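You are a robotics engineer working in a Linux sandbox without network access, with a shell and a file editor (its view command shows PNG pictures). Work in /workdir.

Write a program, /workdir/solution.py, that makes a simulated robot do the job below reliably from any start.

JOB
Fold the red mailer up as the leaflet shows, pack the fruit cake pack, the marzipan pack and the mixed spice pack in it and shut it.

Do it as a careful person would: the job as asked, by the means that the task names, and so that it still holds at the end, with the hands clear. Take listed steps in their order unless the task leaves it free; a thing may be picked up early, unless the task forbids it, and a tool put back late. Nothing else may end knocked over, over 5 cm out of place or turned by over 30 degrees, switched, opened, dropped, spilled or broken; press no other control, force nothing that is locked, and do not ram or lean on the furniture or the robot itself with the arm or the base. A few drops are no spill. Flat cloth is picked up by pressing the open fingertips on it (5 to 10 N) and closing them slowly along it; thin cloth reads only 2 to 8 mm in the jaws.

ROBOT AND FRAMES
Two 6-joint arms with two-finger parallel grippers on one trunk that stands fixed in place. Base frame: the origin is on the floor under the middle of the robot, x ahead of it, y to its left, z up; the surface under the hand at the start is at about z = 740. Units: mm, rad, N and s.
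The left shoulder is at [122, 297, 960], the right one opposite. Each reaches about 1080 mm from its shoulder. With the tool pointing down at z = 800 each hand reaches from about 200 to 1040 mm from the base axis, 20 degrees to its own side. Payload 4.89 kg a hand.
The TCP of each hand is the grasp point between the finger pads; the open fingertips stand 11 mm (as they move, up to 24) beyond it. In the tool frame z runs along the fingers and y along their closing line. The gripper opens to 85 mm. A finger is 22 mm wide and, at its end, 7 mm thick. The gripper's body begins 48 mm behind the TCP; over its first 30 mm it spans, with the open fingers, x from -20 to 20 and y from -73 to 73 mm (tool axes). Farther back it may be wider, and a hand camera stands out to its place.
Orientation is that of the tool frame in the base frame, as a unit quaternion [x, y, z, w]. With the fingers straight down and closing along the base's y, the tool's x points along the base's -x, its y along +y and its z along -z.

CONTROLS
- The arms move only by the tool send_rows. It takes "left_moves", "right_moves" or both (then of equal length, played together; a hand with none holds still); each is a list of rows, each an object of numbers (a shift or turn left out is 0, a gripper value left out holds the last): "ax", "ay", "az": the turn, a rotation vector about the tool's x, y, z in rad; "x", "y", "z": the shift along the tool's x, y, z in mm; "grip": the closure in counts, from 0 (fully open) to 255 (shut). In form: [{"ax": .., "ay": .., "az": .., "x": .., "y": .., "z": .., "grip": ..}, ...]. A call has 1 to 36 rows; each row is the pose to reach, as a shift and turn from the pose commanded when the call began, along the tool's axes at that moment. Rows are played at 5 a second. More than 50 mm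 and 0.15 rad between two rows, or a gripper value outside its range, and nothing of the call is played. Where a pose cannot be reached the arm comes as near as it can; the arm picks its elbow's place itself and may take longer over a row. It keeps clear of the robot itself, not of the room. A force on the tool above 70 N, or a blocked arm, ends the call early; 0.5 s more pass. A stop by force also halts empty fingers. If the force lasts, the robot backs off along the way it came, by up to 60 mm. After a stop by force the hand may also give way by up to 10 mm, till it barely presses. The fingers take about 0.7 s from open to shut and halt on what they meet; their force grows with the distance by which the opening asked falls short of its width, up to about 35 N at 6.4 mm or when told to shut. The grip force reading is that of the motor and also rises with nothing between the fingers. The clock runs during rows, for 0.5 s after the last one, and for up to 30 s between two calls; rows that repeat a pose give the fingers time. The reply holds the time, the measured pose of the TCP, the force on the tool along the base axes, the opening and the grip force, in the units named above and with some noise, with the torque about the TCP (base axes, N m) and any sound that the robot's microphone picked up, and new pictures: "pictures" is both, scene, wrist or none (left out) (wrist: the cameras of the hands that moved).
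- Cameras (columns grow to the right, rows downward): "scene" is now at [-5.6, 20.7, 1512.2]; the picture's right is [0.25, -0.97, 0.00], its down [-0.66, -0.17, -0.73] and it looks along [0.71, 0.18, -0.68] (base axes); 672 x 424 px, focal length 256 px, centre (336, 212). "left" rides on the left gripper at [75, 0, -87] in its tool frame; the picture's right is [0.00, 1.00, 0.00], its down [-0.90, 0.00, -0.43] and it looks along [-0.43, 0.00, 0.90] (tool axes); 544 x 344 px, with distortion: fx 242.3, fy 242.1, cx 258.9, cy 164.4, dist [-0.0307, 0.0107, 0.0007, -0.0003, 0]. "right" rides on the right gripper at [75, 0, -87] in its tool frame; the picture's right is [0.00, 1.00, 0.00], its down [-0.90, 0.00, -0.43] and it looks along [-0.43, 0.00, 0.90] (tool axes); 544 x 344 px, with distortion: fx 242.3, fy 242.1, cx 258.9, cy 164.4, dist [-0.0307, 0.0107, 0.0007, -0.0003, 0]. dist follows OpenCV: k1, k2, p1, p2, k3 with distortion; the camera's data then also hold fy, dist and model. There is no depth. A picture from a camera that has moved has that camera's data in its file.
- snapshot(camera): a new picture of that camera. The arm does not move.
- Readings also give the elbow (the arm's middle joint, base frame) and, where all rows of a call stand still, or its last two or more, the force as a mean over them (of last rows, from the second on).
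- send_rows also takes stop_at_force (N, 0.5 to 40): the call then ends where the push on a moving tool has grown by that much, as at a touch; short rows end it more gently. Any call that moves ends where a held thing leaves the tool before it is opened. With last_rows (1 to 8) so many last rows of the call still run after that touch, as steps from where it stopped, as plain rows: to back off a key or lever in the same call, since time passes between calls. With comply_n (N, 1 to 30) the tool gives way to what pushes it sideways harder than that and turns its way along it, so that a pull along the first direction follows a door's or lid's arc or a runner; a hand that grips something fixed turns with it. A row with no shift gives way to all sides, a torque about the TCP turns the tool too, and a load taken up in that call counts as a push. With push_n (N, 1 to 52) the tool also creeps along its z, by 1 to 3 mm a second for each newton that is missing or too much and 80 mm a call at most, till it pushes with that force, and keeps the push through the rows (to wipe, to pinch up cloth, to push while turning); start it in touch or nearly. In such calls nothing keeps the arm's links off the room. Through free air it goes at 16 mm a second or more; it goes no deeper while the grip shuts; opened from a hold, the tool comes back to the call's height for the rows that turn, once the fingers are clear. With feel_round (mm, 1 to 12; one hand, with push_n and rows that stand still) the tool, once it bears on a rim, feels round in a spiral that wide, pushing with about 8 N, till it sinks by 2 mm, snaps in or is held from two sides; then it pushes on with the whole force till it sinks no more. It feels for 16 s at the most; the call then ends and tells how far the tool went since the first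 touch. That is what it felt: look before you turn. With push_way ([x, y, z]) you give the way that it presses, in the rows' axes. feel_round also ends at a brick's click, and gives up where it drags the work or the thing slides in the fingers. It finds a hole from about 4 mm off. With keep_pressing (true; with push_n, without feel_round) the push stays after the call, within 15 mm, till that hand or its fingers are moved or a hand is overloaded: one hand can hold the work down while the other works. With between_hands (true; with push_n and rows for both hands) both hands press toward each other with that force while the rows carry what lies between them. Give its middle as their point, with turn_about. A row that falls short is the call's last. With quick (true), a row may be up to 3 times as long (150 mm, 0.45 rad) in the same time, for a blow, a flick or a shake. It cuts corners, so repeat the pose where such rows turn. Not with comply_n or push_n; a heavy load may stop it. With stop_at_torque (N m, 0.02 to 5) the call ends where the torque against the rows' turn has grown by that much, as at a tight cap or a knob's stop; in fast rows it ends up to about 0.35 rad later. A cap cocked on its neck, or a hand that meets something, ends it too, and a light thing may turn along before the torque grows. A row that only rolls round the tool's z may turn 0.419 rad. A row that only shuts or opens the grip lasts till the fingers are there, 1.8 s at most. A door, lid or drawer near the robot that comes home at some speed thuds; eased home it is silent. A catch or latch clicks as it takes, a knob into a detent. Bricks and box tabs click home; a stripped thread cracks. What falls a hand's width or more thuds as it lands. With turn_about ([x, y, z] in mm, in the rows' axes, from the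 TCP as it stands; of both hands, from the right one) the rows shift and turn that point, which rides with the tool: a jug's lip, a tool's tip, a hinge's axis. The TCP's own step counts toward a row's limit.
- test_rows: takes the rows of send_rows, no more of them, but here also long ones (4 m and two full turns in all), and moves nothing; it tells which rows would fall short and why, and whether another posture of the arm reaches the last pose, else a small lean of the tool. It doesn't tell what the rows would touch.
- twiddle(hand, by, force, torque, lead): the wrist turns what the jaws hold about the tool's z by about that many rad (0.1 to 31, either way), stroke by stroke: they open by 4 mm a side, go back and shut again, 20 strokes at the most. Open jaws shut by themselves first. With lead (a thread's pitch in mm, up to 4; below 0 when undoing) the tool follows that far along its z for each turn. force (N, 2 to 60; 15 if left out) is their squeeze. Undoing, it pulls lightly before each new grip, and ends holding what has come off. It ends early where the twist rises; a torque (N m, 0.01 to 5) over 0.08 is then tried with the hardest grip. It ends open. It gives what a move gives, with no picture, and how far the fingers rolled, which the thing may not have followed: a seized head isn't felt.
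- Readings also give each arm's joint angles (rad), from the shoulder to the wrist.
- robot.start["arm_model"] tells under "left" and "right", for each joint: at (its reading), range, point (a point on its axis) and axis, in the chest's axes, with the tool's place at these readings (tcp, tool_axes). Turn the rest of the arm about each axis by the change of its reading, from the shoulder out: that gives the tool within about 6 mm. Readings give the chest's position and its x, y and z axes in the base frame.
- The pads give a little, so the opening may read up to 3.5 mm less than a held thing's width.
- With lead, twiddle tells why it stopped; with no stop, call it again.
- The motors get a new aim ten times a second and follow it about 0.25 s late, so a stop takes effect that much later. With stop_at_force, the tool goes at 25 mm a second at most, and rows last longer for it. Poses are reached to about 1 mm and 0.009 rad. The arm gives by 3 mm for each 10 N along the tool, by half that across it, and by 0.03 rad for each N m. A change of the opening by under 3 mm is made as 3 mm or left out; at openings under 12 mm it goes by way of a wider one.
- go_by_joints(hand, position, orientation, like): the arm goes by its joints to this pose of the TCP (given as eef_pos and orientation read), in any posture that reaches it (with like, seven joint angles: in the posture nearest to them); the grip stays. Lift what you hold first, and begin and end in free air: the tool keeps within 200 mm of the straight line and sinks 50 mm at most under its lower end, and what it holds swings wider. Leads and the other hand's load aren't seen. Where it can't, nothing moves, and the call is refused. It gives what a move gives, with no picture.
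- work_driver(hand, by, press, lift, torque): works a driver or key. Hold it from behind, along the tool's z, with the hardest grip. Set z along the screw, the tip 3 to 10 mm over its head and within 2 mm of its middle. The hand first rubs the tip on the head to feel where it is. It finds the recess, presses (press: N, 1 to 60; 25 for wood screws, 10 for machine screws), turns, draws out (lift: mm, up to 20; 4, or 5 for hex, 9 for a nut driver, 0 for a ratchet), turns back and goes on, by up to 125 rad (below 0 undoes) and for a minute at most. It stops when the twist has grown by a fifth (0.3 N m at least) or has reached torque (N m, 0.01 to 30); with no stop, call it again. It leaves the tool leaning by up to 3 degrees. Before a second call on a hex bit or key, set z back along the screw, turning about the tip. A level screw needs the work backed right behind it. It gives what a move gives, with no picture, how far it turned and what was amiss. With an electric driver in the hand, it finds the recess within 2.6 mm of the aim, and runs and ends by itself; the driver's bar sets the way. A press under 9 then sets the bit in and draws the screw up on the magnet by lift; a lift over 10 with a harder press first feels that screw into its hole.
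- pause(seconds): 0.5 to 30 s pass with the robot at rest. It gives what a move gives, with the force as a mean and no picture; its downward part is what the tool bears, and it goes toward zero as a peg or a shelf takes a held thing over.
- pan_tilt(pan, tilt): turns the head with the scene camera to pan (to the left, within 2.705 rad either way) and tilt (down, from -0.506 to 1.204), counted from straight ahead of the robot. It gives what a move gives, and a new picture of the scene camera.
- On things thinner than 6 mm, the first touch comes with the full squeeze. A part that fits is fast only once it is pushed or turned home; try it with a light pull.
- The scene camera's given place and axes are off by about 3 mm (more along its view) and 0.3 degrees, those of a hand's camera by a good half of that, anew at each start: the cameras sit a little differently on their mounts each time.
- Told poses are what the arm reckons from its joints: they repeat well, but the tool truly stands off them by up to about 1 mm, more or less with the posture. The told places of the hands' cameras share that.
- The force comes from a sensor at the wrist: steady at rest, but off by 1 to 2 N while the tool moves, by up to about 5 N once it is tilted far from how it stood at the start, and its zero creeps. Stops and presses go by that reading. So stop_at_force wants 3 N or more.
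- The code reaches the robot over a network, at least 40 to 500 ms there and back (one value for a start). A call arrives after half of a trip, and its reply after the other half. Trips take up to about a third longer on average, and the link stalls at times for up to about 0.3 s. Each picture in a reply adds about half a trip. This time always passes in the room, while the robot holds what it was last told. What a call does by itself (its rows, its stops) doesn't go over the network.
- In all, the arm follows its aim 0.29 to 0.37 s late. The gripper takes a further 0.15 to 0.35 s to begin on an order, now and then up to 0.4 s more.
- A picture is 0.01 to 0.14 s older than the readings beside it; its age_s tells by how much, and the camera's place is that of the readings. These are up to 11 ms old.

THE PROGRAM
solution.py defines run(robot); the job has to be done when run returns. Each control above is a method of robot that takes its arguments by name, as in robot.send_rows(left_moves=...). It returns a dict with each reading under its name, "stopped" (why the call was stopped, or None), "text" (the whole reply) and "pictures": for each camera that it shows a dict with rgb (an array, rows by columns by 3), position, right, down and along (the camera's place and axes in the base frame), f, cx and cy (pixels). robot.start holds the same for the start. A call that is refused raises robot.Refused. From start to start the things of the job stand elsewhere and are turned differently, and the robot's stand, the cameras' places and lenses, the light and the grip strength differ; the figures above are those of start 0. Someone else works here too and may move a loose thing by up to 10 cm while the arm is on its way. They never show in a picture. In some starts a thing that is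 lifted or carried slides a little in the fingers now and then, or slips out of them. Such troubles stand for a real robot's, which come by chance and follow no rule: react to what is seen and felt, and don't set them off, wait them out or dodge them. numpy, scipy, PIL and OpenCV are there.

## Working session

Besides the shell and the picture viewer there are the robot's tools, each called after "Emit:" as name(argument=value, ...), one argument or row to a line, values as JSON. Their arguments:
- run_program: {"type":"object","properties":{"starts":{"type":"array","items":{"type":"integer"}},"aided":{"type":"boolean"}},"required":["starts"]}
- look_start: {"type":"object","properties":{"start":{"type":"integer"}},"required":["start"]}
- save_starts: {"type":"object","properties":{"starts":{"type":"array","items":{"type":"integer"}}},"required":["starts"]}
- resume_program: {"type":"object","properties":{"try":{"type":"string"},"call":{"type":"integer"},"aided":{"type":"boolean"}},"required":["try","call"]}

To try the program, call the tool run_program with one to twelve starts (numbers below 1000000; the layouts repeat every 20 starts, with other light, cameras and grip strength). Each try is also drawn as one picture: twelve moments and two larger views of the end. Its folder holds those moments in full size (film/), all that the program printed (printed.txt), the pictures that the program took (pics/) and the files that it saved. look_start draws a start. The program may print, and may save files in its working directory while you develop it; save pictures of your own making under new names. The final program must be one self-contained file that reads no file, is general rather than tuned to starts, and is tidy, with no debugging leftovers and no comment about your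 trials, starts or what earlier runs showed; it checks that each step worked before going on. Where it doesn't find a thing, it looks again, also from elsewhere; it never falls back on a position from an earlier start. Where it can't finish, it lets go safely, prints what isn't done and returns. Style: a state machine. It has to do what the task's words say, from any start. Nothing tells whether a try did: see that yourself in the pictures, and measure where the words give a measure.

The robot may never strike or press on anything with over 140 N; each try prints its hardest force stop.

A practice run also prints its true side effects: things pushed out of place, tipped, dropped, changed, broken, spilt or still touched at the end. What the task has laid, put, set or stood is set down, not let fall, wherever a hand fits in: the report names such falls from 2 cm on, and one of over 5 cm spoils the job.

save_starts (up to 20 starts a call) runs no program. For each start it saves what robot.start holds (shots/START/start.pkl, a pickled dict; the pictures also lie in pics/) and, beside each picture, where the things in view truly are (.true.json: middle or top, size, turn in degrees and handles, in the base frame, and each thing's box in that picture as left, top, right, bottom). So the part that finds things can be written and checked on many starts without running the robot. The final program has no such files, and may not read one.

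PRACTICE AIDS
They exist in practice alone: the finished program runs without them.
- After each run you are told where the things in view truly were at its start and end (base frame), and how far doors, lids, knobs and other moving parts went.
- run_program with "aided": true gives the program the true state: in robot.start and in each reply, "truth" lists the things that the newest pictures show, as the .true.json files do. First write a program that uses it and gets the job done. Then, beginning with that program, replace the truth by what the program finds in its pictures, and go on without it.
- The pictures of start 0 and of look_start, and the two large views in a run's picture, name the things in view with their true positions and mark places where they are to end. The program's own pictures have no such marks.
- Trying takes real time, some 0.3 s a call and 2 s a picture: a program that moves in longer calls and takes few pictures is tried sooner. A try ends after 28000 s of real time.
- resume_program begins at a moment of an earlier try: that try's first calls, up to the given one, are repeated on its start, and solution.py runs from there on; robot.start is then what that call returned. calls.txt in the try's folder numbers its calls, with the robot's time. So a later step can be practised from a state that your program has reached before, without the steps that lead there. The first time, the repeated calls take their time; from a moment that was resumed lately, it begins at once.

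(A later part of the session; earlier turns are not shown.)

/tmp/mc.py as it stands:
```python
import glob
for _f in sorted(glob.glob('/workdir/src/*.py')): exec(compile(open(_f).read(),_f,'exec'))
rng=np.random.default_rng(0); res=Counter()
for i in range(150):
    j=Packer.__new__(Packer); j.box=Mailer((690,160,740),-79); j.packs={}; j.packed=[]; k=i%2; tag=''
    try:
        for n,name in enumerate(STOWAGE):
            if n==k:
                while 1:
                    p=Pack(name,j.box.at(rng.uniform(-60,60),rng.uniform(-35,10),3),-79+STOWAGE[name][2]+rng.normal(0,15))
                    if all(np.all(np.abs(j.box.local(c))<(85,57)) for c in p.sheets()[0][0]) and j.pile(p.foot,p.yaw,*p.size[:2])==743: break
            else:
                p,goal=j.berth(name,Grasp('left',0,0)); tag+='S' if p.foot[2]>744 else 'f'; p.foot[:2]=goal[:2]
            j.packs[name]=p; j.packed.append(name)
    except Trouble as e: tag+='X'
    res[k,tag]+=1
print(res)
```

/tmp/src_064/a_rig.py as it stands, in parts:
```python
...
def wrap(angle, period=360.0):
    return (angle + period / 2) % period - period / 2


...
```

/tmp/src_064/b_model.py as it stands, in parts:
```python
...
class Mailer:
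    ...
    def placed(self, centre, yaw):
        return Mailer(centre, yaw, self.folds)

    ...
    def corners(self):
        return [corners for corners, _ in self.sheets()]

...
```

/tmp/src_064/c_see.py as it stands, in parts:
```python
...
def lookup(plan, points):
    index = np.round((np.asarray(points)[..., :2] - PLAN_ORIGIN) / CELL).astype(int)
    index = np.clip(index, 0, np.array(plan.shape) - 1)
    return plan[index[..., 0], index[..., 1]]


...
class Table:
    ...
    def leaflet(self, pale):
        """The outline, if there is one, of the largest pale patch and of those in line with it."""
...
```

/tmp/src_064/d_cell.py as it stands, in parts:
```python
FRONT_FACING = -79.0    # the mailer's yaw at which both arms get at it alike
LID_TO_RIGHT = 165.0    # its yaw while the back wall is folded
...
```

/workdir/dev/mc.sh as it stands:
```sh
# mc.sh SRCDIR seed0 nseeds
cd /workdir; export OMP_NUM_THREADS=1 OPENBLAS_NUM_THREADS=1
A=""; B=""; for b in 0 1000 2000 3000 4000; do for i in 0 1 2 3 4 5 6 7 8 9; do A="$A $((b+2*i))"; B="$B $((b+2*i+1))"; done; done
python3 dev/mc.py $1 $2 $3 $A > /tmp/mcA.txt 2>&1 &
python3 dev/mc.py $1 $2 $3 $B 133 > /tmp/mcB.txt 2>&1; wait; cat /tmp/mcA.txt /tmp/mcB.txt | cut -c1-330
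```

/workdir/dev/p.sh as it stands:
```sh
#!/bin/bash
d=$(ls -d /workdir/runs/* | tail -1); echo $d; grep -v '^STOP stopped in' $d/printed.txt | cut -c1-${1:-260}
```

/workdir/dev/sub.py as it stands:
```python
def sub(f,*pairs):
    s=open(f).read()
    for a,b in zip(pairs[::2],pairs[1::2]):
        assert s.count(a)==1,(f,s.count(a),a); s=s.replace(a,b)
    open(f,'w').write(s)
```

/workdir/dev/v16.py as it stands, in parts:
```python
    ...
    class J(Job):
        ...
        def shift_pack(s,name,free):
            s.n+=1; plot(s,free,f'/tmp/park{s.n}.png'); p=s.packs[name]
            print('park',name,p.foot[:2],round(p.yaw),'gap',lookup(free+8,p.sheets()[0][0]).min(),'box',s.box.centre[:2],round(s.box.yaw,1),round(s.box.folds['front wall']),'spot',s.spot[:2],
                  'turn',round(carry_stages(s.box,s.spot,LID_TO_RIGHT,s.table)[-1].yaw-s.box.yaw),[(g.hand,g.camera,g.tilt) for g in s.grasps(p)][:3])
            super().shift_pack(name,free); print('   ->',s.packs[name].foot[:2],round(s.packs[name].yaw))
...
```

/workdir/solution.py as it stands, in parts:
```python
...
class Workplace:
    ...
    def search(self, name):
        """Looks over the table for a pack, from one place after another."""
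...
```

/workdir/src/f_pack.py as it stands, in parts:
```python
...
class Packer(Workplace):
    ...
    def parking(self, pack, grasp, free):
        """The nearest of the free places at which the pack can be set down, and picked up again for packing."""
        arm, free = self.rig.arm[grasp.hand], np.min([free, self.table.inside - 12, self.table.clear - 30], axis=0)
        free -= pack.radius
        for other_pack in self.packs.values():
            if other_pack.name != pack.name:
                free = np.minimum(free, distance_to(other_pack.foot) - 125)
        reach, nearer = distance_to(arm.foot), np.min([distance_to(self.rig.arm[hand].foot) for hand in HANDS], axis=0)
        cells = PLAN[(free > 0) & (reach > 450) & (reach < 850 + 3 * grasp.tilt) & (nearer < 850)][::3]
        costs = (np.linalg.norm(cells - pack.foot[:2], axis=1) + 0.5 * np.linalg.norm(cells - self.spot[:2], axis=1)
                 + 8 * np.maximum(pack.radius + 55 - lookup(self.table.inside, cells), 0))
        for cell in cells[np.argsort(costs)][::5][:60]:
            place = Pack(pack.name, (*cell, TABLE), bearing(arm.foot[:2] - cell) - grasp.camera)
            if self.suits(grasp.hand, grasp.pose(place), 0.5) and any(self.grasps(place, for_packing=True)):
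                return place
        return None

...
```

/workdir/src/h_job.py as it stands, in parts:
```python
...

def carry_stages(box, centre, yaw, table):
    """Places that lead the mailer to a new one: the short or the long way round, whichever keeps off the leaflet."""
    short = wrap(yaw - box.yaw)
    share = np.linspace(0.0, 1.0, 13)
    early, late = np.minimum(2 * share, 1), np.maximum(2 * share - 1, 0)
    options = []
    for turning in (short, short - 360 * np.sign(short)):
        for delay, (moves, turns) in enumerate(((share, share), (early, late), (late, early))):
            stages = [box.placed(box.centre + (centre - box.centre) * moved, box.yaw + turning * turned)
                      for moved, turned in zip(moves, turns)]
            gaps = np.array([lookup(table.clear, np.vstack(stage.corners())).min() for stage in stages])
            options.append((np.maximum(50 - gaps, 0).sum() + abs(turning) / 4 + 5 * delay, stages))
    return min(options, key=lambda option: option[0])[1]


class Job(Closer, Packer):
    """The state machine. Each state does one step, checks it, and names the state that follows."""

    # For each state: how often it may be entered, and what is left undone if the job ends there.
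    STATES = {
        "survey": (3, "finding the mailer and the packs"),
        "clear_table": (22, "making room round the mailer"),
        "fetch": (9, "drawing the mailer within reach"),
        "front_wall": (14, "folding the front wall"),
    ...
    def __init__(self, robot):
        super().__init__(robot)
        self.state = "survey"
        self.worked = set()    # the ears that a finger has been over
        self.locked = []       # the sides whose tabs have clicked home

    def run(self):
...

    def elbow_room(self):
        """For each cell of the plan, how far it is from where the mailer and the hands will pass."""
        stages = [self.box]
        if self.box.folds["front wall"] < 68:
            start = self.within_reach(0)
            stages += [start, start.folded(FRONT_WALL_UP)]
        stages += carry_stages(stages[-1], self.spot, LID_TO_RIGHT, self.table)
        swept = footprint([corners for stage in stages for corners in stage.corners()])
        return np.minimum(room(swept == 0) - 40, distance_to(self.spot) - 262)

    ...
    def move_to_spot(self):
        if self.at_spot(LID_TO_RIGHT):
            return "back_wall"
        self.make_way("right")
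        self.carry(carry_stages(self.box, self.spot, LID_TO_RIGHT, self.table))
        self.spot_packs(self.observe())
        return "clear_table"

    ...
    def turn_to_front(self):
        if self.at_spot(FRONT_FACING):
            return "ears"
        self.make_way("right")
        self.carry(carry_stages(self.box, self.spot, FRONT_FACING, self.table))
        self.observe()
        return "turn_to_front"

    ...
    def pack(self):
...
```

```bash
cd /workdir; python3 - <<'E'
exec(open('/workdir/dev/sub.py').read())
s=open('src/h_job.py').read()
a=s.index('def carry_stages('); b=s.index('class Job(')
s=s[:a]+s[b:]
open('src/h_job.py','w').write(s)
sub('src/h_job.py',
'''    def elbow_room(self):
''',
'''    def carry_stages(self, box, yaw):
        """Places that lead the mailer to the work spot, the short or the long way round, whichever keeps off the leaflet.

        Of two ways that are about as good, the one is kept for which the table has been cleared.
        """
        short = wrap(yaw - box.yaw)
        share = np.linspace(0.0, 1.0, 13)
        early, late = np.minimum(2 * share, 1), np.maximum(2 * share - 1, 0)
        options = []
        for turning in (short, short - 360 * np.sign(short)):
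            for delay, (moves, turns) in enumerate(((share, share), (early, late), (late, early))):
                stages = [box.placed(box.centre + (self.spot - box.centre) * moved, box.yaw + turning * turned)
                          for moved, turned in zip(moves, turns)]
                gaps = np.array([lookup(self.table.clear, np.vstack(stage.corners())).min() for stage in stages])
                way = (yaw, turning > 0, delay)
                cost = np.maximum(50 - gaps, 0).sum() + abs(turning) / 3.5 + 5 * delay + 20 * (way != self.way_round)
                options.append((cost, way, stages))
        _, self.way_round, stages = min(options, key=lambda option: option[0])
        return stages

    def elbow_room(self):
''',
'carry_stages(stages[-1], self.spot, LID_TO_RIGHT, self.table)','self.carry_stages(stages[-1], LID_TO_RIGHT)',
'carry_stages(self.box, self.spot, LID_TO_RIGHT, self.table)','self.carry_stages(self.box, LID_TO_RIGHT)',
'carry_stages(self.box, self.spot, FRONT_FACING, self.table)','self.carry_stages(self.box, FRONT_FACING)',
'''        self.worked = set()    # the ears that a finger has been over
        self.locked = []       # the sides whose tabs have clicked home
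''',
'''        self.way_round = None    # how the mailer was last planned to be carried
        self.worked = set()      # the ears that a finger has been over
        self.locked = []         # the sides whose tabs have clicked home
''')
sub('src/f_pack.py',
'''                 + 8 * np.maximum(pack.radius + 55 - lookup(self.table.inside, cells), 0))
''',
'''                 + 8 * np.maximum(pack.radius + 55 - lookup(self.table.inside, cells), 0)
                 + 1000 * (lookup(reach, cells) >= 850))
''')
sub('dev/v16.py','carry_stages(s.box,s.spot,LID_TO_RIGHT,s.table)[-1].yaw-s.box.yaw','1*s.way_round[1]')
E
export OMP_NUM_THREADS=1 OPENBLAS_NUM_THREADS=1; python3 dev/v16.py 133 064_start133 2>&1 | head -8 | cut -c1-200; bash dev/g.sh | grep -v "^ *\['arms [34] lid_flaps/swing_wing/fork',\? *\]"
```

```text
park fruit cake pack [1031.  550.] -118 gap 44.96898651123047 box [792. 307.] -158.9 0 spot [615. 210.] turn 0 [('left', np.int64(0), 32), ('left', np.int64(0), 42)]
   -> [895. 555.] -171
park marzipan pack [561.  99.] 39 gap -179.23527321376577 box [792. 307.] -158.9 0 spot [615. 210.] turn 0 [('left', np.int64(180), 0), ('right', np.int64(180), 0), ('left', np.int64(90), 0)]
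   -> [ 570. -165.] -49
park mixed spice pack [696.  12.] -67 gap -76.39288806729414 box [792. 307.] -158.9 0 spot [615. 210.] turn 0 [('left', np.int64(180), 0), ('right', np.int64(0), 0), ('left', np.int64(270), 0)]
   -> [355.  25.] -53
park fruit cake pack [724. 412.] 10 gap -79.99725276798705 box [793. 307.] 921.4 85 spot [615. 210.] turn 0 []
Stopped because the fruit cake pack cannot be moved to a free place. Not done: making room round the mailer, drawing the mailer within reach, folding the front wall, moving the mailer to the work spot
0 W [645. 180.] frui:l0/32>[ 620. -210.]e142 marz:l0/0>[ 490. -165.]e87 mixe:l0/0>[370. -55.]e66 drag70 drag52 turn-190 turn15 turn-244 R R R | 1018s 340 calls 48 looks cpu 10
1 W [695. 130.] marz:l180/0>[675. 570.]e45 mixe:l0/20>[830. 775.]e160 drag70 drag70 drag32 turn-124 turn319 turn-244 L L L | 997s 335 calls 47 looks cpu 10
2 W [685. 140.] marz:r270/20>[ 875. -190.]e80 mixe:r0/0>[ 725. -225.]e60 drag70 drag32 turn221 turn-244 R R L | 941s 320 calls 45 looks cpu 6
3 W [680. 145.] marz:r0/0>[ 855. -165.]e75 mixe:l180/0>[800. 565.]e195 drag52 turn235 turn-244 L R L | 928s 315 calls 44 looks cpu 6
4 W [730. 125.] marz:r0/0>[ 870. -165.]e75 mixe:l180/0>[735. 525.]e70 drag70 drag70 turn59 turn-244 L R L | 957s 324 calls 45 looks cpu 10
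5 W [725. 125.] marz:l0/0>[820. 585.]e150 mixe:l0/0>[700. 530.]e40 turn284 turn-244 L L L | 899s 305 calls 43 looks cpu 5
6 W [695. 130.] marz:l180/0>[870. 600.]e235 mixe:l0/32>[820. 715.]e165 drag70 turn223 turn-244 L L L | 925s 312 calls 44 looks cpu 6
7 W [650. 170.] marz:l180/0>[385. -20.]e56 mixe:r180/0>[ 725. -175.]e217 turn321 turn-244 R R L | 897s 307 calls 43 looks cpu 5
     ['arms 3 lid_flaps/swing_wing/fork',  'right leaf 44 ears/fold_ear']
8 W [640. 185.] frui:l180/0>[ 615. -205.]e133 marz:l0/0>[ 490. -165.]e77 mixe:l180/0>[375. -65.]e63 drag70 drag70 drag32 turn135 turn-244 R R R | 1023s 342 calls 48 looks cpu 8
9 W [690. 135.] marz:l0/0>[680. 550.]e55 mixe:l0/0>[900. 530.]e285 turn-15 turn-244 L L L | 907s 308 calls 43 looks cpu 5
10 W [690. 135.] marz:l180/0>[870. 660.]e245 mixe:l180/0>[810. 770.]e190 turn262 turn-244 L L L | 908s 307 calls 43 looks cpu 5
11 W [655. 165.] frui:l0/0>[895. 530.]e21 marz:l180/0>[ 600. -215.]e116 mixe:r180/0>[ 735. -210.]e175 drag70 drag70 drag70 drag70 turn86 turn-244 R R L | 1044s 349 calls 49 looks cpu 10
     ['arms 3 lid_flaps/swing_wing/fork', 'right wall 39 lid_flaps/squeeze_wing']
12 W [690. 135.] marz:r180/0>[ 860. -205.]e76 mixe:r180/0>[ 735. -235.]e50 turn261 turn-244 R R L | 906s 308 calls 43 looks cpu 5
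13 W [620. 200.] frui:l180/42>[900. 550.]e56 marz:l180/0>[ 690. -150.]e179 mixe:l180/0>[ 565. -170.]e77 turn324 turn-244 R R L | 956s 321 calls 45 looks cpu 5
14 W [655. 170.] frui:l0/0>[385. -50.]e61 marz:l0/0>[ 465. -155.]e80 mixe:l0/0>[ 600. -195.]e158 turn316 turn-244 R R R | 936s 319 calls 45 looks cpu 5
15 W [660. 165.] frui:l180/42>[415. -80.]e81 marz:l0/0>[ 585. -245.]e98 mixe:r0/0>[ 700. -195.]e201 turn270 turn-244 R R R | 937s 319 calls 45 looks cpu 5
16 W [685. 140.] marz:r180/0>[ 790. -210.]e75 mixe:l180/0>[865. 590.]e265 drag70 drag52 turn241 turn-244 L R L | 948s 321 calls 45 looks cpu 9
17 W [685. 140.] marz:r180/20>[ 855. -125.]e169 mixe:l0/0>[905. 495.]e295 turn14 turn-244 L R L | 911s 309 calls 43 looks cpu 5
18 W [655. 170.] frui:l180/20>[ 605. -215.]e112 marz:l180/0>[420. -70.]e88 mixe:l0/0>[ 480. -185.]e46 turn308 turn-244 R R R | 936s 317 calls 45 looks cpu 6
19 W [685. 140.] marz:l180/20>[825. 495.]e215 mixe:r0/0>[ 750. -220.]e70 turn236 turn-244 R L L | 895s 305 calls 43 looks cpu 5
```

```bash
cd /workdir; (bash dev/mc.sh /workdir/src 10 2 > /tmp/mc_out.txt 2>&1 &) ; grep -H "passed its limit" runs/0{49,5,6}*/printed.txt | sed 's/(the readings.*//; s/runs\///; s/\/printed.txt//' | cut -c1-170; echo; grep -H "passed its limit" runs/0{49,5,6}*/trace.txt | cut -c1-260 | head -30
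```

```text
049_start3:Setback in folding the front wall: stopped in row 3 (right hand): the force on the tool passed its limit at 70 N 
049_start7:Setback in folding the back wall: stopped in row 34 (left hand): the force on the tool passed its limit at 70 N 
054_start27:Setback in folding the front wall: stopped in row 5 (right hand): the force on the tool passed its limit at 70 N 
060_start86:Setback in folding the front wall: stopped in row 5 (left hand): the force on the tool passed its limit at 70 N 
060_start86:Setback in folding the front wall: stopped in row 5 (left hand): the force on the tool passed its limit at 70 N 
061_start87:Setback in folding the back wall: stopped in row 34 (left hand): the force on the tool passed its limit at 70 N 
062_start104:Setback in folding the back wall: stopped in row 34 (left hand): the force on the tool passed its limit at 70 N 
062_start110:Setback in locking the inner walls: stopped in row 3 (right hand): the force on the tool passed its limit at 73 N 
062_start110:Setback in locking the inner walls: stopped in row 25 (right hand): the force on the tool passed its limit at 75 N 
062_start110:Setback in locking the inner walls: stopped in row 25 (right hand): the force on the tool passed its limit at 73 N 
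062_start110:Setback in locking the inner walls: stopped in row 25 (right hand): the force on the tool passed its limit at 73 N 
062_start110:Setback in locking the inner walls: stopped in row 25 (right hand): the force on the tool passed its limit at 71 N 
062_start110:Setback in locking the inner walls: stopped in row 2 (right hand): the force on the tool passed its limit at 75 N 
062_start112:Setback in folding the front wall: stopped in row 16 (right hand): the force on the tool passed its limit at 70 N 
063_start119:Setback in folding the front wall: stopped in row 3 (right hand): the force on the tool passed its limit at 70 N 
063_start120:Setback in folding the back wall: stopped in row 34 (left hand): the force on the tool passed its limit at 70 N 
064_start138:Setback in folding the back wall: stopped in row 34 (left hand): the force on the tool passed its limit at 70 N 

runs/049_start3/trace.txt:41 125s fold_front_wall/prise L6 p16 w0 z1 r[-1,-3,6] mail(725 246 741 -69)  ['stopped in row 3 (right hand): the force on the tool passed its limit at 70 N (the readings are from after the stop); the commanded pose is now the me']
runs/049_start3/trace.txt:!! front_wall Setback('stopped in row 3 (right hand): the force on the tool passed its limit at 70 N (the readings are from after the stop); the commanded pose is now the measured one')
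runs/049_start7/trace.txt:72 225s back_wall/fold_back_wall R34 w0 z36 l[-3,4,4] r[-3,-4,8] mail(651 171 741 165) back=130 lid=-40  ['stopped in row 34 (left hand): the force on the tool passed its limit at 70 N (the readings are from after the stop); the comma
runs/049_start7/trace.txt:!! back_wall Setback('stopped in row 34 (left hand): the force on the tool passed its limit at 70 N (the readings are from after the stop); the commanded pose is now the measured one')
runs/054_start27/trace.txt:30 90s fold_front_wall/prise L9 p16 w0/22.0 z-2 r[-2,-3,3] mail(726 273 741 -156)  ['row 5 (right hand): force on tool passed its limit at 70 N (readings are from after stop)']
runs/054_start27/trace.txt:!! front_wall Setback('stopped in row 5 (right hand): the force on the tool passed its limit at 70 N (the readings are from after the stop); the commanded pose is now the measured one')
runs/060_start86/trace.txt:37 120s fold_front_wall/prise R9 p16 w0/18.0 z-1    ['row 5 (left hand): force on tool passed its limit at 70 N (readings are from after stop)']
runs/060_start86/trace.txt:!! front_wall Setback('stopped in row 5 (left hand): the force on the tool passed its limit at 70 N (the readings are from after the stop); the commanded pose is now the measured one')
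runs/060_start86/trace.txt:48 148s fold_front_wall/prise R9 p16 w0/17.9 z-1 l[-2,0,4]   ['row 5 (left hand): force on tool passed its limit at 70 N (readings are from after stop)']
runs/060_start86/trace.txt:!! front_wall Setback('stopped in row 5 (left hand): the force on the tool passed its limit at 70 N (the readings are from after the stop); the commanded pose is now the measured one')
runs/061_start87/trace.txt:70 232s back_wall/fold_back_wall R34 w0/35.0 z38 l[-1,3,4] r[-3,-4,5]   ['row 34 (left hand): force on tool passed its limit at 70 N (readings are from after stop)']
runs/061_start87/trace.txt:!! back_wall Setback('stopped in row 34 (left hand): the force on the tool passed its limit at 70 N (the readings are from after the stop); the commanded pose is now the measured one')
```

```bash
cd /workdir; cat dev/dbg.py | head -80; cat dev/mk.sh dev/res.sh
```

```text
# ---- development harness ----
import sys, time, pickle, base64, zlib, traceback
np.set_printoptions(precision=1, suppress=True, linewidth=200)
FALLBACK, MAX_SETBACKS, STOP_AT, SKIP = False, 6, None, ('run', 'play', 'move', 'reach', 'push', 'wait', 'call', 'send_rows', 'pause', '<module>', 'pan_tilt')
def short(k):
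    for a, b in (('red mailer ', ''), ('left ', 'L'), ('right ', 'R'), ('wall top', 'top'), (' wall', ''), ('front ear', 'fe'), ('back ear', 'be'), ('lid wing', 'wing'), (' flap', '')): k = k.replace(a, b)
    return k
class Spy:
    def __init__(s, robot, n=0):
        s.robot, s.start, s.Refused, s.n, s.T, s.shown, s.t, s.fresh = robot, robot.start, robot.Refused, n, {}, {}, 0, set()
        s.f = open('trace.txt', 'w'); s.take(robot.start); s.cpu = time.process_time()
    def log(s, *a): print(*a, file=s.f, flush=True)
    def take(s, r):
        out = []; s.fresh = set()
        for t in r.get('truth') or []:
            k = t['name']; s.T[k] = t; s.fresh.add(k)
            if 'now' in t:
                if abs(t['now'] - s.shown.get(k, 0)) > 1.5: s.shown[k] = t['now']; out.append(f"{short(k)}={t['now']:.0f}")
            elif k == 'red mailer' or k in PACK_SIZES:
                v = np.r_[t['centre'], t['yaw'], t['tilt']]
                if np.abs(v - s.shown.get(k, 0)).max() > 1.1: s.shown[k] = v; out.insert(0, f"{k.split()[-2 if k in PACK_SIZES else -1][:4]}({' '.join(f'{x:.0f}' for x in v[:4 + (v[4] > 0)])})")
        return ' '.join(out)
    def call(s, name, kw):
        f, names = sys._getframe(2), []
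        while f and f.f_code.co_name != 'run':
            if f.f_code.co_name not in SKIP and f.f_code.co_name not in names: names.append(f.f_code.co_name)
            f = f.f_back
        cpu = time.process_time() - s.cpu
        try: r = getattr(s.robot, name)(**kw)
        except s.Refused as e: s.log('REFUSED', e); raise
        s.n += 1; s.t = r['time_s']; s.cpu = time.process_time()
        hands = [h for h in HANDS if h + '_moves' in kw]
        opt = ''.join(h[0].upper() for h in hands) + str(len(kw[hands[0] + '_moves'])) if hands else name
        if kw.get('pictures') or name == 'pan_tilt': opt += ' pics'
        if 'push_n' in kw: opt += f" p{kw['push_n']:.0f}"
        ex = [re.sub(r'stopped in |; the commanded.*|the ', '', l)[:110] for l in r['text'].split('\n') if l and not l.startswith(('left_', 'right_', 'chest', 'head', 'time_s', 'left joints', 'right joints', 'stops so', 'picture', 'scene', 'left:', 'right:'))]
        F = ' '.join(h[0] + str(np.round(r[h + '_ft_force']).astype(int).tolist()).replace(' ', '') for h in HANDS if np.linalg.norm(r[h + '_ft_force']) > 4.5)
        W = ' '.join(f"w{r[h + '_gripper_width']:.0f}{'/%.1f' % r[h + '_finger_force'] if r[h + '_finger_force'] > 1 else ''} z{Rig.measured(type('X', (), {'reply': r}), h).tip[2] - 740:.0f}" for h in hands[:1])
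        s.log(s.n, f'{s.t:.0f}s', '/'.join(names[:2][::-1]), opt, W, F, s.take(r), f'cpu{cpu:.0f}' if cpu > 3 else '', ex or '')
        return r
    def send_rows(s, **kw): return s.call('send_rows', kw)
    def pause(s, **kw): return s.call('pause', kw)
    def pan_tilt(s, **kw): return s.call('pan_tilt', kw)
    def box(s):
        m = s.T['red mailer']
        return Mailer(vec(*m['centre'][:2], 740), m['yaw'], {k[11:]: t['now'] for k, t in s.T.items() if 'now' in t and 'mailer' in k})
class Abort(Exception): pass
def freeze(job):
    b = job.box
    return dict(table=job.table and vars(job.table), box=b and (b.centre, b.yaw, b.folds), spot=job.spot, packs={k: (p.foot, p.yaw) for k, p in job.packs.items()},
                rest={k: v for k, v in vars(job).items() if k not in ('table', 'box', 'spot', 'packs', 'rig', 'spy', 'held', 'setbacks', 'trail', 'state') and not callable(v)}, T=job.spy.T)
def thaw(job, d):
    job.table = Table.__new__(Table); vars(job.table).update(d['table']); job.box = Mailer(*d['box']); job.spot = d['spot']
    job.packs = {k: Pack(k, *v) for k, v in d['packs'].items()}; vars(job).update(d['rest']); job.spy.T = d['T'] | job.spy.T
class Dev(Job):
    def __init__(s, robot, n=0):
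        s.spy = Spy(robot, n); super().__init__(s.spy); s.setbacks = 0
        for name in s.STATES: setattr(s, name, s.traced(name, getattr(s, name)))
    def traced(s, name, f):
        def call():
            if name == STOP_AT: raise Abort(name)
            s.spy.log(f'== {name} after call {s.spy.n}')
            open(f'state_{s.spy.n}.pkl', 'wb').write(zlib.compress(pickle.dumps(freeze(s))))
            try: return f()
            except (Setback, Trouble) as e:
                s.spy.log('!!', name, repr(e)[:200]); s.setbacks += 1
                if s.setbacks > MAX_SETBACKS: raise Abort(repr(e))
                raise
        return call
    def measure(s, views, anywhere=False):
        guess = s.box; exp = dict(s.expected); t0 = time.process_time()
        open(f'fit_{s.spy.n}.pkl', 'wb').write(pickle.dumps((guess.centre, guess.yaw, guess.folds, s.springy, exp, s.spy.T, s.spy.fresh)))
        ok = super().measure(views, anywhere)
        if 'red mailer' not in s.spy.T:
            s.spy.log('   fit', ok, s.box.centre[:2], f'{s.box.yaw:.1f}', {short(k): round(s.box.folds[k]) for k in s.springy}); return ok
        true = s.spy.box(); d = true.local(s.box.centre); a = wrap(s.box.yaw - true.yaw)
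        off = {k: (round(s.box.folds[k]), round(true.folds[k])) for k in PANELS if abs(s.box.folds[k] - true.folds[k]) > 4}
        bad = {k: v[1] for k, v in off.items() if abs(v[0] - v[1]) > 12 and 'red mailer ' + k in s.spy.fresh}
#!/bin/bash
# mk.sh file... : solution.py = sources + dev hooks + the given dev files
cd /workdir; cat src/*.py dev/dbg.py "$@" > solution.py
#!/bin/bash
# res.sh RUN CALL STATE [extra.py] : solution.py that resumes
cd /workdir; cat src/*.py dev/dbg.py $4 > solution.py
echo "RESUME = ($2, '$3', '$(base64 -w0 runs/$1/state_$2.pkl)')" >> solution.py
```

```bash
cd /workdir; while pgrep -f dev/mc.py >/dev/null; do sleep 5; done; sleep 1; cat /tmp/mc_out.txt
```

```text
ok 100 of 100 parks 2.47
ok 102 of 102 parks 2.29
```

```bash
cd /workdir; export OMP_NUM_THREADS=1 OPENBLAS_NUM_THREADS=1; (python3 dev/mc.py /workdir/src 0 50 133 > /tmp/a.txt; python3 dev/mc.py /workdir/src 100 20 13 1013 3013 >> /tmp/a.txt) & python3 dev/mc.py /workdir/src 100 14 11 2011 0 8 14 15 18 3008 > /tmp/b.txt; wait; cut -c1-330 /tmp/a.txt /tmp/b.txt
```

```text
ok 50 of 50 parks 2.8
13 113 the fruit cake pack cannot be moved to a free place @clear_table | MOVED:frui>[1119.  528.]
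ok 59 of 60 parks 2.72
ok 112 of 112 parks 2.96
```

```bash
cd /workdir; cat src/*.py > solution.py; cat > dev/lint.py <<'E'
import ast,re
src=open('/workdir/solution.py').read()
t=ast.parse(src)
names=[n.name for n in ast.walk(t) if isinstance(n,(ast.FunctionDef,ast.ClassDef))]
names+=[x.id for n in t.body if isinstance(n,ast.Assign) for tg in n.targets for x in ast.walk(tg) if isinstance(x,ast.Name)]
print('unused:',[n for n in set(names) if len(re.findall(r'\b'+n+r'\b',src))<2 and not n.startswith('__')])
print('max line',max(len(l) for l in src.splitlines()), 'lines',len(src.splitlines()))
print([l for l in src.splitlines() if re.search(r'open\(|pickle|truth|imwrite|\.save',l)])
E
python3 dev/lint.py; rm -rf /tmp/src_065; cp -r src /tmp/src_065
```

```text
unused: []
max line 126 lines 1859
[]
```

Emit:
run_program(
  starts=[133,153,161,164,165,168,169,170,172,176,179,173],
)

```text
start 133: the program ran to its end; ended at 1022 s after 317 calls; force stops 0; side effects: none; picture: runs/066_start133/film.png
truly, at the start (base frame, mm): red mailer middle [792.0, 306.0, 741.0], turned -159.0 degrees; fruit cake pack middle [1033.0, 548.0, 755.0], turned 62.0 degrees; red mailer inside top [793.0, 303.0, 743.0], turned -159.0 degrees; marzipan pack middle [560.0, 98.0, 749.0], turned 39.0 degrees; mixed spice pack middle [696.0, 11.0, 750.0], turned -68.0 degrees; red mailer right front ear middle [652.0, 345.0, 741.0], turned to -0.0 degrees (shut 90.0, open 0.0); red mailer right inner wall middle [618.0, 239.0, 741.0], turned to 0.0 degrees (shut 90.0, open 0.0); red mailer right wall top middle [647.0, 251.0, 741.0], turned to 0.0 degrees (shut 90.0, open 0.0); red mailer right outer wall middle [677.0, 262.0, 741.0], turned to -0.0 degrees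 (shut 90.0, open 0.0); red mailer front wall middle [760.0, 388.0, 741.0], turned to 0.0 degrees (shut 90.0, open 0.0); red mailer right lid wing middle [758.0, 105.0, 741.0], turned to 0.0 degrees (shut 90.0, open 0.0); red mailer right back ear middle [715.0, 184.0, 741.0], turned to 0.0 degrees (shut 90.0, open 0.0)
truly, at the end (base frame, mm): red mailer left wall top middle [605.0, 304.0, 799.0], turned to 92.9 degrees (shut 90.0, open 0.0); red mailer right wall top middle [638.0, 127.0, 799.0], turned to 92.2 degrees (shut 90.0, open 0.0); red mailer left outer wall middle [604.0, 308.0, 771.0], turned to 89.5 degrees (shut 90.0, open 0.0); red mailer left lid wing middle [607.0, 297.0, 776.0], turned to 88.9 degrees (shut 90.0, open 0.0); red mailer right outer wall middle [639.0, 124.0, 771.0], turned to 89.5 degrees (shut 90.0, open 0.0); red mailer right lid wing middle [637.0, 135.0, 776.0], turned to 89.5 degrees (shut 90.0, open 0.0); red mailer left inner wall middle [606.0, 301.0, 771.0], turned to 86.4 degrees (shut 90.0, open 0.0); red mailer right inner wall middle [637.0, 131.0, 771.0], turned to 87.1 degrees (shut 90.0, open 0.0); red mailer lid middle [622.0, 216.0, 797.0], turned to 91.5 degrees (shut 90.0, open 0.0); red mailer front wall middle [563.0, 205.0, 770.0], turned to 89.5 degrees (shut 90.0, open 0.0); red mailer back wall middle [679.0, 226.0, 771.0], turned to 90.8 degrees (shut 90.0, open 0.0)
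truly, parts that move: red mailer right front ear turns from 90 (shut) to 0 (open) degrees: -0 at the start, -39.4 to 158.1 on the way, 89.5 at the end; red mailer right inner wall turns from 90 (shut) to 0 (open) degrees: 0 at the start, 0 to 132.1 on the way, 87.1 at the end; red mailer right wall top turns from 90 (shut) to 0 (open) degrees: 0 at the start, 0 to 94.3 on the way, 92.2 at the end; red mailer right outer wall turns from 90 (shut) to 0 (open) degrees: -0 at the start, -0.1 to 98.2 on the way, 89.5 at the end; red mailer front wall turns from 90 (shut) to 0 (open) degrees: 0 at the start, 0 to 149.7 on the way, 89.5 at the end; red mailer right lid wing turns from 90 (shut) to 0 (open) degrees: 0 at the start, 0 to 153.6 on the way, 89.5 at the end; red mailer right back ear turns from 90 (shut) to 0 (open) degrees: 0 at the start, -11.9 to 156.8 on the way, 89.5 at the end; red mailer lid turns from 90 (shut) to 0 (open) degrees: -0 at the start, -51.4 to 91.5 on the way, 91.5 at the end
The mailer is folded, packed and shut.

start 153: the program ran to its end; ended at 1083 s after 332 calls; force stops 0; side effects: none; picture: runs/066_start153/film.png
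truly, at the start (base frame, mm): red mailer middle [792.0, 306.0, 741.0], turned -159.0 degrees; fruit cake pack middle [1033.0, 548.0, 755.0], turned 62.0 degrees; red mailer inside top [793.0, 303.0, 743.0], turned -159.0 degrees; marzipan pack middle [560.0, 98.0, 749.0], turned 39.0 degrees; mixed spice pack middle [696.0, 11.0, 750.0], turned -68.0 degrees; red mailer right front ear middle [652.0, 345.0, 741.0], turned to -0.0 degrees (shut 90.0, open 0.0); red mailer right inner wall middle [618.0, 239.0, 741.0], turned to 0.0 degrees (shut 90.0, open 0.0); red mailer right wall top middle [647.0, 251.0, 741.0], turned to 0.0 degrees (shut 90.0, open 0.0); red mailer right outer wall middle [677.0, 262.0, 741.0], turned to -0.0 degrees (shut 90.0, open 0.0); red mailer right lid wing middle [758.0, 105.0, 741.0], turned to 0.0 degrees (shut 90.0, open 0.0); red mailer front wall middle [760.0, 388.0, 741.0], turned to 0.0 degrees (shut 90.0, open 0.0); red mailer right back ear middle [715.0, 184.0, 741.0], turned to 0.0 degrees (shut 90.0, open 0.0); red mailer tuck flap middle [884.0, 66.0, 741.0], turned to -0.0 degrees (shut 90.0, open 0.0); red mailer lid middle [854.0, 143.0, 741.0], turned to -0.0 degrees (shut 90.0, open 0.0); red mailer back wall middle [823.0, 224.0, 741.0], turned to -0.0 degrees (shut 90.0, open 0.0)
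truly, at the end (base frame, mm): red mailer left wall top middle [611.0, 299.0, 799.0], turned to 92.5 degrees (shut 90.0, open 0.0); red mailer right wall top middle [645.0, 122.0, 799.0], turned to 92.0 degrees (shut 90.0, open 0.0); red mailer left outer wall middle [610.0, 302.0, 771.0], turned to 89.5 degrees (shut 90.0, open 0.0); red mailer left lid wing middle [613.0, 292.0, 776.0], turned to 88.9 degrees (shut 90.0, open 0.0); red mailer right outer wall middle [646.0, 119.0, 771.0], turned to 89.5 degrees (shut 90.0, open 0.0); red mailer right lid wing middle [644.0, 130.0, 776.0], turned to 90.0 degrees (shut 90.0, open 0.0); red mailer left inner wall middle [612.0, 295.0, 771.0], turned to 86.8 degrees (shut 90.0, open 0.0); red mailer right inner wall middle [645.0, 126.0, 771.0], turned to 87.2 degrees (shut 90.0, open 0.0); red mailer lid middle [629.0, 211.0, 797.0], turned to 91.5 degrees (shut 90.0, open 0.0); red mailer front wall middle [570.0, 199.0, 770.0], turned to 89.5 degrees (shut 90.0, open 0.0); red mailer back wall middle [686.0, 222.0, 771.0], turned to 90.8 degrees (shut 90.0, open 0.0)
truly, parts that move: red mailer right front ear turns from 90 (shut) to 0 (open) degrees: -0 at the start, -38.6 to 158 on the way, 89.5 at the end; red mailer right inner wall turns from 90 (shut) to 0 (open) degrees: 0 at the start, 0 to 131.4 on the way, 87.2 at the end; red mailer right wall top turns from 90 (shut) to 0 (open) degrees: 0 at the start, 0 to 94.2 on the way, 92 at the end; red mailer right outer wall turns from 90 (shut) to 0 (open) degrees: -0 at the start, -0 to 97.9 on the way, 89.5 at the end; red mailer right lid wing turns from 90 (shut) to 0 (open) degrees: 0 at the start, 0 to 155 on the way, 90 at the end; red mailer front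 wall turns from 90 (shut) to 0 (open) degrees: 0 at the start, 0 to 149.5 on the way, 89.5 at the end; red mailer right back ear turns from 90 (shut) to 0 (open) degrees: 0 at the start, -13.5 to 157.7 on the way, 89.5 at the end; red mailer tuck flap turns from 90 (shut) to 0 (open) degrees: -0 at the start, -0 to 113.1 on the way, 88.1 at the end
Setback in making room round the mailer: the marzipan pack is not in the fingers
Setback in packing: stopped in row 3 (right hand): the held thing left the tool; the commanded pose is now the measured one
The mailer is folded, packed and shut.

start 161: the program ran to its end; ended at 1124 s after 332 calls; force stops 0; side effects: none; picture: runs/066_start161/film.png
truly, at the start (base frame, mm): red mailer middle [826.0, 331.0, 741.0], turned -30.0 degrees; fruit cake pack middle [763.0, 662.0, 755.0], turned 138.0 degrees; red mailer inside top [828.0, 335.0, 743.0], turned -30.0 degrees; marzipan pack middle [669.0, 51.0, 749.0], turned -53.0 degrees; mixed spice pack middle [891.0, 15.0, 750.0], turned 153.0 degrees; red mailer left inner wall middle [664.0, 425.0, 741.0], turned to 0.0 degrees (shut 90.0, open 0.0); red mailer left wall top middle [692.0, 409.0, 741.0], turned to 0.0 degrees (shut 90.0, open 0.0); red mailer left front ear middle [682.0, 315.0, 741.0], turned to -0.0 degrees (shut 90.0, open 0.0); red mailer left outer wall middle [720.0, 393.0, 741.0], turned to -0.0 degrees (shut 90.0, open 0.0); red mailer left back ear middle [769.0, 465.0, 741.0], turned to 0.0 degrees (shut 90.0, open 0.0); red mailer front wall middle [781.0, 255.0, 741.0], turned to 0.0 degrees (shut 90.0, open 0.0); red mailer left lid wing middle [825.0, 535.0, 741.0], turned to 0.0 degrees (shut 90.0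, open 0.0); red mailer back wall middle [870.0, 407.0, 741.0], turned to -0.0 degrees (shut 90.0, open 0.0)
truly, at the end (base frame, mm): red mailer left wall top middle [668.0, 243.0, 799.0], turned to 92.6 degrees (shut 90.0, open 0.0); red mailer right wall top middle [704.0, 67.0, 799.0], turned to 92.2 degrees (shut 90.0, open 0.0); red mailer left outer wall middle [667.0, 247.0, 771.0], turned to 89.5 degrees (shut 90.0, open 0.0); red mailer left lid wing middle [670.0, 236.0, 776.0], turned to 88.9 degrees (shut 90.0, open 0.0); red mailer left inner wall middle [669.0, 240.0, 771.0], turned to 86.6 degrees (shut 90.0, open 0.0); red mailer right outer wall middle [705.0, 64.0, 771.0], turned to 89.5 degrees (shut 90.0, open 0.0); red mailer right lid wing middle [703.0, 75.0, 776.0], turned to 89.9 degrees (shut 90.0, open 0.0); red mailer right inner wall middle [704.0, 71.0, 771.0], turned to 87.1 degrees (shut 90.0, open 0.0); red mailer lid middle [687.0, 155.0, 797.0], turned to 91.5 degrees (shut 90.0, open 0.0); red mailer back wall middle [743.0, 167.0, 771.0], turned to 90.8 degrees (shut 90.0, open 0.0); red mailer front wall middle [628.0, 143.0, 770.0], turned to 89.5 degrees (shut 90.0, open 0.0)
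truly, parts that move: red mailer left inner wall turns from 90 (shut) to 0 (open) degrees: 0 at the start, 0 to 129.3 on the way, 86.6 at the end; red mailer left wall top turns from 90 (shut) to 0 (open) degrees: 0 at the start, 0 to 94.6 on the way, 92.6 at the end; red mailer left front ear turns from 90 (shut) to 0 (open) degrees: -0 at the start, -27.9 to 162.9 on the way, 89.5 at the end; red mailer left outer wall turns from 90 (shut) to 0 (open) degrees: -0 at the start, -0 to 98 on the way, 89.5 at the end; red mailer left back ear turns from 90 (shut) to 0 (open) degrees: 0 at the start, -11.3 to 161.1 on the way, 89.5 at the end; red mailer front wall turns from 90 (shut) to 0 (open) degrees: 0 at the start, 0 to 146.8 on the way, 89.5 at the end; red mailer left lid wing turns from 90 (shut) to 0 (open) degrees: 0 at the start, 0 to 153.2 on the way, 88.9 at the end; red mailer back wall turns from 90 (shut) to 0 (open) degrees: -0 at the start, -0 to 140.2 on the way, 90.8 at the end
Setback in making room round the mailer: the marzipan pack is not in the fingers
The mailer is folded, packed and shut.

start 164: the program ran to its end; ended at 1025 s after 307 calls; force stops 0; side effects: none; picture: runs/066_start164/film.png
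truly, at the start (base frame, mm): red mailer middle [912.0, 280.0, 741.0], turned 106.0 degrees; fruit cake pack middle [794.0, 687.0, 755.0], turned -163.0 degrees; red mailer inside top [909.0, 279.0, 743.0], turned 106.0 degrees; marzipan pack middle [899.0, -90.0, 749.0], turned -139.0 degrees; mixed spice pack middle [812.0, -54.0, 750.0], turned 17.0 degrees; red mailer right lid wing middle [715.0, 332.0, 741.0], turned to 0.0 degrees (shut 90.0, open 0.0); red mailer tuck flap middle [665.0, 211.0, 741.0], turned to -0.0 degrees (shut 90.0, open 0.0); red mailer right back ear middle [798.0, 368.0, 741.0], turned to 0.0 degrees (shut 90.0, open 0.0); red mailer left lid wing middle [771.0, 133.0, 741.0], turned to 0.0 degrees (shut 90.0, open 0.0); red mailer lid middle [744.0, 233.0, 741.0], turned to -0.0 degrees (shut 90.0, open 0.0)
truly, at the end (base frame, mm): red mailer left wall top middle [709.0, 211.0, 799.0], turned to 92.1 degrees (shut 90.0, open 0.0); red mailer right wall top middle [746.0, 34.0, 799.0], turned to 91.7 degrees (shut 90.0, open 0.0); red mailer left outer wall middle [708.0, 214.0, 771.0], turned to 89.5 degrees (shut 90.0, open 0.0); red mailer left lid wing middle [711.0, 203.0, 776.0], turned to 90.1 degrees (shut 90.0, open 0.0); red mailer right outer wall middle [747.0, 31.0, 771.0], turned to 89.5 degrees (shut 90.0, open 0.0); red mailer left inner wall middle [710.0, 207.0, 771.0], turned to 87.2 degrees (shut 90.0, open 0.0); red mailer right lid wing middle [745.0, 43.0, 776.0], turned to 91.2 degrees (shut 90.0, open 0.0); red mailer right inner wall middle [745.0, 38.0, 771.0], turned to 87.6 degrees (shut 90.0, open 0.0); red mailer lid middle [728.0, 123.0, 797.0], turned to 91.5 degrees (shut 90.0, open 0.0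); red mailer back wall middle [785.0, 135.0, 771.0], turned to 90.8 degrees (shut 90.0, open 0.0); red mailer front wall middle [670.0, 110.0, 770.0], turned to 89.5 degrees (shut 90.0, open 0.0)
truly, parts that move: red mailer right lid wing turns from 90 (shut) to 0 (open) degrees: 0 at the start, 0 to 156.6 on the way, 91.2 at the end; red mailer tuck flap turns from 90 (shut) to 0 (open) degrees: -0 at the start, -0 to 113.7 on the way, 88 at the end; red mailer right back ear turns from 90 (shut) to 0 (open) degrees: 0 at the start, -12.5 to 159.3 on the way, 89.5 at the end; red mailer left lid wing turns from 90 (shut) to 0 (open) degrees: 0 at the start, -0.1 to 155 on the way, 90.1 at the end; red mailer lid turns from 90 (shut) to 0 (open) degrees: -0 at the start, -53.8 to 91.5 on the way, 91.5 at the end; red mailer right inner wall turns from 90 (shut) to 0 (open) degrees: 0 at the start, 0 to 129.9 on the way, 87.6 at the end; red mailer right wall top turns from 90 (shut) to 0 (open) degrees: 0 at the start, 0 to 93.9 on the way, 91.7 at the end; red mailer left back ear turns from 90 (shut) to 0 (open) degrees: 0 at the start, -12.5 to 160.9 on the way, 89.5 at the end
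The mailer is folded, packed and shut.

start 165: the program ran to its end; ended at 1049 s after 309 calls; force stops 0; side effects: none; picture: runs/066_start165/film.png
truly, at the start (base frame, mm): red mailer middle [778.0, 294.0, 741.0], turned -119.0 degrees; fruit cake pack middle [725.0, 669.0, 755.0], turned -52.0 degrees; red mailer inside top [782.0, 292.0, 743.0], turned -119.0 degrees; marzipan pack middle [819.0, 70.0, 749.0], turned 72.0 degrees; mixed spice pack middle [782.0, -7.0, 750.0], turned 173.0 degrees; red mailer right inner wall middle [688.0, 131.0, 741.0], turned to 0.0 degrees (shut 90.0, open 0.0); red mailer right wall top middle [703.0, 159.0, 741.0], turned to 0.0 degrees (shut 90.0, open 0.0); red mailer left front ear middle [759.0, 438.0, 741.0], turned to -0.0 degrees (shut 90.0, open 0.0); red mailer right outer wall middle [719.0, 187.0, 741.0], turned to -0.0 degrees (shut 90.0, open 0.0); red mailer right front ear middle [646.0, 235.0, 741.0], turned to -0.0 degrees (shut 90.0, open 0.0); red mailer front wall middle [702.0, 337.0, 741.0], turned to 0.0 degrees (shut 90.0, open 0.0); red mailer right back ear middle [798.0, 151.0, 741.0], turned to 0.0 degrees (shut 90.0, open 0.0); red mailer left outer wall middle [838.0, 401.0, 741.0], turned to -0.0 degrees (shut 90.0, open 0.0); red mailer left wall top middle [853.0, 430.0, 741.0], turned to 0.0 degrees (shut 90.0, open 0.0); red mailer left inner wall middle [869.0, 458.0, 741.0], turned to 0.0 degrees (shut 90.0, open 0.0); red mailer right lid wing middle [882.0, 119.0, 741.0], turned to 0.0 degrees (shut 90.0, open 0.0)
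truly, at the end (base frame, mm): red mailer right wall top middle [745.0, 35.0, 799.0], turned to 92.3 degrees (shut 90.0, open 0.0); red mailer left wall top middle [708.0, 212.0, 799.0], turned to 92.2 degrees (shut 90.0, open 0.0); red mailer right outer wall middle [746.0, 32.0, 771.0], turned to 89.5 degrees (shut 90.0, open 0.0); red mailer left outer wall middle [708.0, 215.0, 771.0], turned to 89.5 degrees (shut 90.0, open 0.0); red mailer left lid wing middle [710.0, 204.0, 776.0], turned to 88.9 degrees (shut 90.0, open 0.0); red mailer right lid wing middle [744.0, 44.0, 776.0], turned to 90.8 degrees (shut 90.0, open 0.0); red mailer right inner wall middle [744.0, 39.0, 771.0], turned to 87.0 degrees (shut 90.0, open 0.0); red mailer left inner wall middle [709.0, 208.0, 771.0], turned to 87.1 degrees (shut 90.0, open 0.0); red mailer lid middle [727.0, 124.0, 797.0], turned to 91.5 degrees (shut 90.0, open 0.0); red mailer back wall middle [784.0, 135.0, 771.0], turned to 90.8 degrees (shut 90.0, open 0.0); red mailer front wall middle [669.0, 111.0, 770.0], turned to 89.3 degrees (shut 90.0, open 0.0)
truly, parts that move: red mailer right inner wall turns from 90 (shut) to 0 (open) degrees: 0 at the start, 0 to 131 on the way, 87 at the end; red mailer right wall top turns from 90 (shut) to 0 (open) degrees: 0 at the start, 0 to 94.6 on the way, 92.3 at the end; red mailer left front ear turns from 90 (shut) to 0 (open) degrees: -0 at the start, -27.9 to 160.1 on the way, 89.5 at the end; red mailer right outer wall turns from 90 (shut) to 0 (open) degrees: -0 at the start, -0.2 to 97.6 on the way, 89.5 at the end; red mailer right front ear turns from 90 (shut) to 0 (open) degrees: -0 at the start, -27.9 to 157.9 on the way, 89.5 at the end; red mailer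 front wall turns from 90 (shut) to 0 (open) degrees: 0 at the start, 0 to 146.9 on the way, 89.3 at the end; red mailer right back ear turns from 90 (shut) to 0 (open) degrees: 0 at the start, -13.1 to 158.2 on the way, 89.5 at the end; red mailer left outer wall turns from 90 (shut) to 0 (open) degrees: -0 at the start, -0.1 to 96.4 on the way, 89.5 at the end
Setback in packing: stopped in row 6 (left hand): the held thing left the tool; the commanded pose is now the measured one
The mailer is folded, packed and shut.

start 168: the program ran to its end; ended at 1030 s after 329 calls; force stops 0; side effects: none; picture: runs/066_start168/film.png
truly, at the start (base frame, mm): red mailer middle [872.0, 251.0, 741.0], turned 30.0 degrees; fruit cake pack middle [963.0, 487.0, 755.0], turned 11.0 degrees; red mailer inside top [870.0, 254.0, 743.0], turned 30.0 degrees; marzipan pack middle [649.0, 47.0, 749.0], turned 157.0 degrees; mixed spice pack middle [765.0, 13.0, 750.0], turned 22.0 degrees; red mailer left inner wall middle [710.0, 158.0, 741.0], turned to 0.0 degrees (shut 90.0, open 0.0); red mailer left lid wing middle [695.0, 352.0, 741.0], turned to 0.0 degrees (shut 90.0, open 0.0); red mailer left wall top middle [738.0, 174.0, 741.0], turned to 0.0 degrees (shut 90.0, open 0.0); red mailer tuck flap middle [744.0, 474.0, 741.0], turned to -0.0 degrees (shut 90.0, open 0.0); red mailer left front ear middle [815.0, 118.0, 741.0], turned to -0.0 degrees (shut 90.0, open 0.0); red mailer left outer wall middle [766.0, 190.0, 741.0], turned to -0.0 degrees (shut 90.0, open 0.0); red mailer lid middle [785.0, 402.0, 741.0], turned to -0.0 degrees (shut 90.0, open 0.0); red mailer left back ear middle [728.0, 268.0, 741.0], turned to 0.0 degrees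 (shut 90.0, open 0.0); red mailer back wall middle [828.0, 327.0, 741.0], turned to -0.0 degrees (shut 90.0, open 0.0); red mailer right lid wing middle [874.0, 454.0, 741.0], turned to 0.0 degrees (shut 90.0, open 0.0)
truly, at the end (base frame, mm): red mailer left wall top middle [626.0, 277.0, 799.0], turned to 92.7 degrees (shut 90.0, open 0.0); red mailer right wall top middle [660.0, 100.0, 799.0], turned to 92.1 degrees (shut 90.0, open 0.0); red mailer left outer wall middle [625.0, 280.0, 771.0], turned to 89.5 degrees (shut 90.0, open 0.0); red mailer left lid wing middle [628.0, 269.0, 776.0], turned to 88.9 degrees (shut 90.0, open 0.0); red mailer right outer wall middle [661.0, 97.0, 771.0], turned to 89.5 degrees (shut 90.0, open 0.0); red mailer right lid wing middle [659.0, 108.0, 776.0], turned to 89.3 degrees (shut 90.0, open 0.0); red mailer left inner wall middle [626.0, 273.0, 771.0], turned to 86.6 degrees (shut 90.0, open 0.0); red mailer right inner wall middle [660.0, 104.0, 771.0], turned to 87.2 degrees (shut 90.0, open 0.0); red mailer lid middle [644.0, 189.0, 797.0], turned to 91.5 degrees (shut 90.0, open 0.0); red mailer back wall middle [701.0, 200.0, 771.0], turned to 90.8 degrees (shut 90.0, open 0.0); red mailer front wall middle [585.0, 177.0, 770.0], turned to 89.3 degrees (shut 90.0, open 0.0)
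truly, parts that move: red mailer left inner wall turns from 90 (shut) to 0 (open) degrees: 0 at the start, 0 to 130.5 on the way, 86.6 at the end; red mailer left lid wing turns from 90 (shut) to 0 (open) degrees: 0 at the start, -0.1 to 152.9 on the way, 88.9 at the end; red mailer left wall top turns from 90 (shut) to 0 (open) degrees: 0 at the start, -0.1 to 94.7 on the way, 92.7 at the end; red mailer tuck flap turns from 90 (shut) to 0 (open) degrees: -0 at the start, -0 to 109.8 on the way, 88 at the end; red mailer left front ear turns from 90 (shut) to 0 (open) degrees: -0 at the start, -35.2 to 160.5 on the way, 89.5 at the end; red mailer left outer wall turns from 90 (shut) to 0 (open) degrees: -0 at the start, -0.1 to 96.6 on the way, 89.5 at the end; red mailer lid turns from 90 (shut) to 0 (open) degrees: -0 at the start, -53.2 to 91.5 on the way, 91.5 at the end; red mailer left back ear turns from 90 (shut) to 0 (open) degrees: 0 at the start, -11.9 to 162.5 on the way, 89.5 at the end
The mailer is folded, packed and shut.

start 169: the program ran to its end; ended at 922 s after 315 calls; force stops 0; side effects: none; picture: runs/066_start169/film.png
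truly, at the start (base frame, mm): red mailer middle [774.0, 333.0, 741.0], turned 180.0 degrees; fruit cake pack middle [796.0, 608.0, 755.0], turned 11.0 degrees; red mailer inside top [774.0, 329.0, 743.0], turned 180.0 degrees; marzipan pack middle [631.0, 66.0, 749.0], turned 81.0 degrees; mixed spice pack middle [733.0, 4.0, 750.0], turned 159.0 degrees; red mailer right inner wall middle [587.0, 333.0, 741.0], turned to -0.0 degrees (shut 90.0, open 0.0); red mailer right wall top middle [619.0, 333.0, 741.0], turned to -0.0 degrees (shut 90.0, open 0.0); red mailer right front ear middle [658.0, 420.0, 741.0], turned to -0.0 degrees (shut 90.0, open 0.0); red mailer right lid wing middle [669.0, 157.0, 741.0], turned to 0.0 degrees (shut 90.0, open 0.0); red mailer tuck flap middle [772.0, 75.0, 741.0], turned to -0.0 degrees (shut 90.0, open 0.0); red mailer right outer wall middle [651.0, 333.0, 741.0], turned to -0.0 degrees (shut 90.0, open 0.0)
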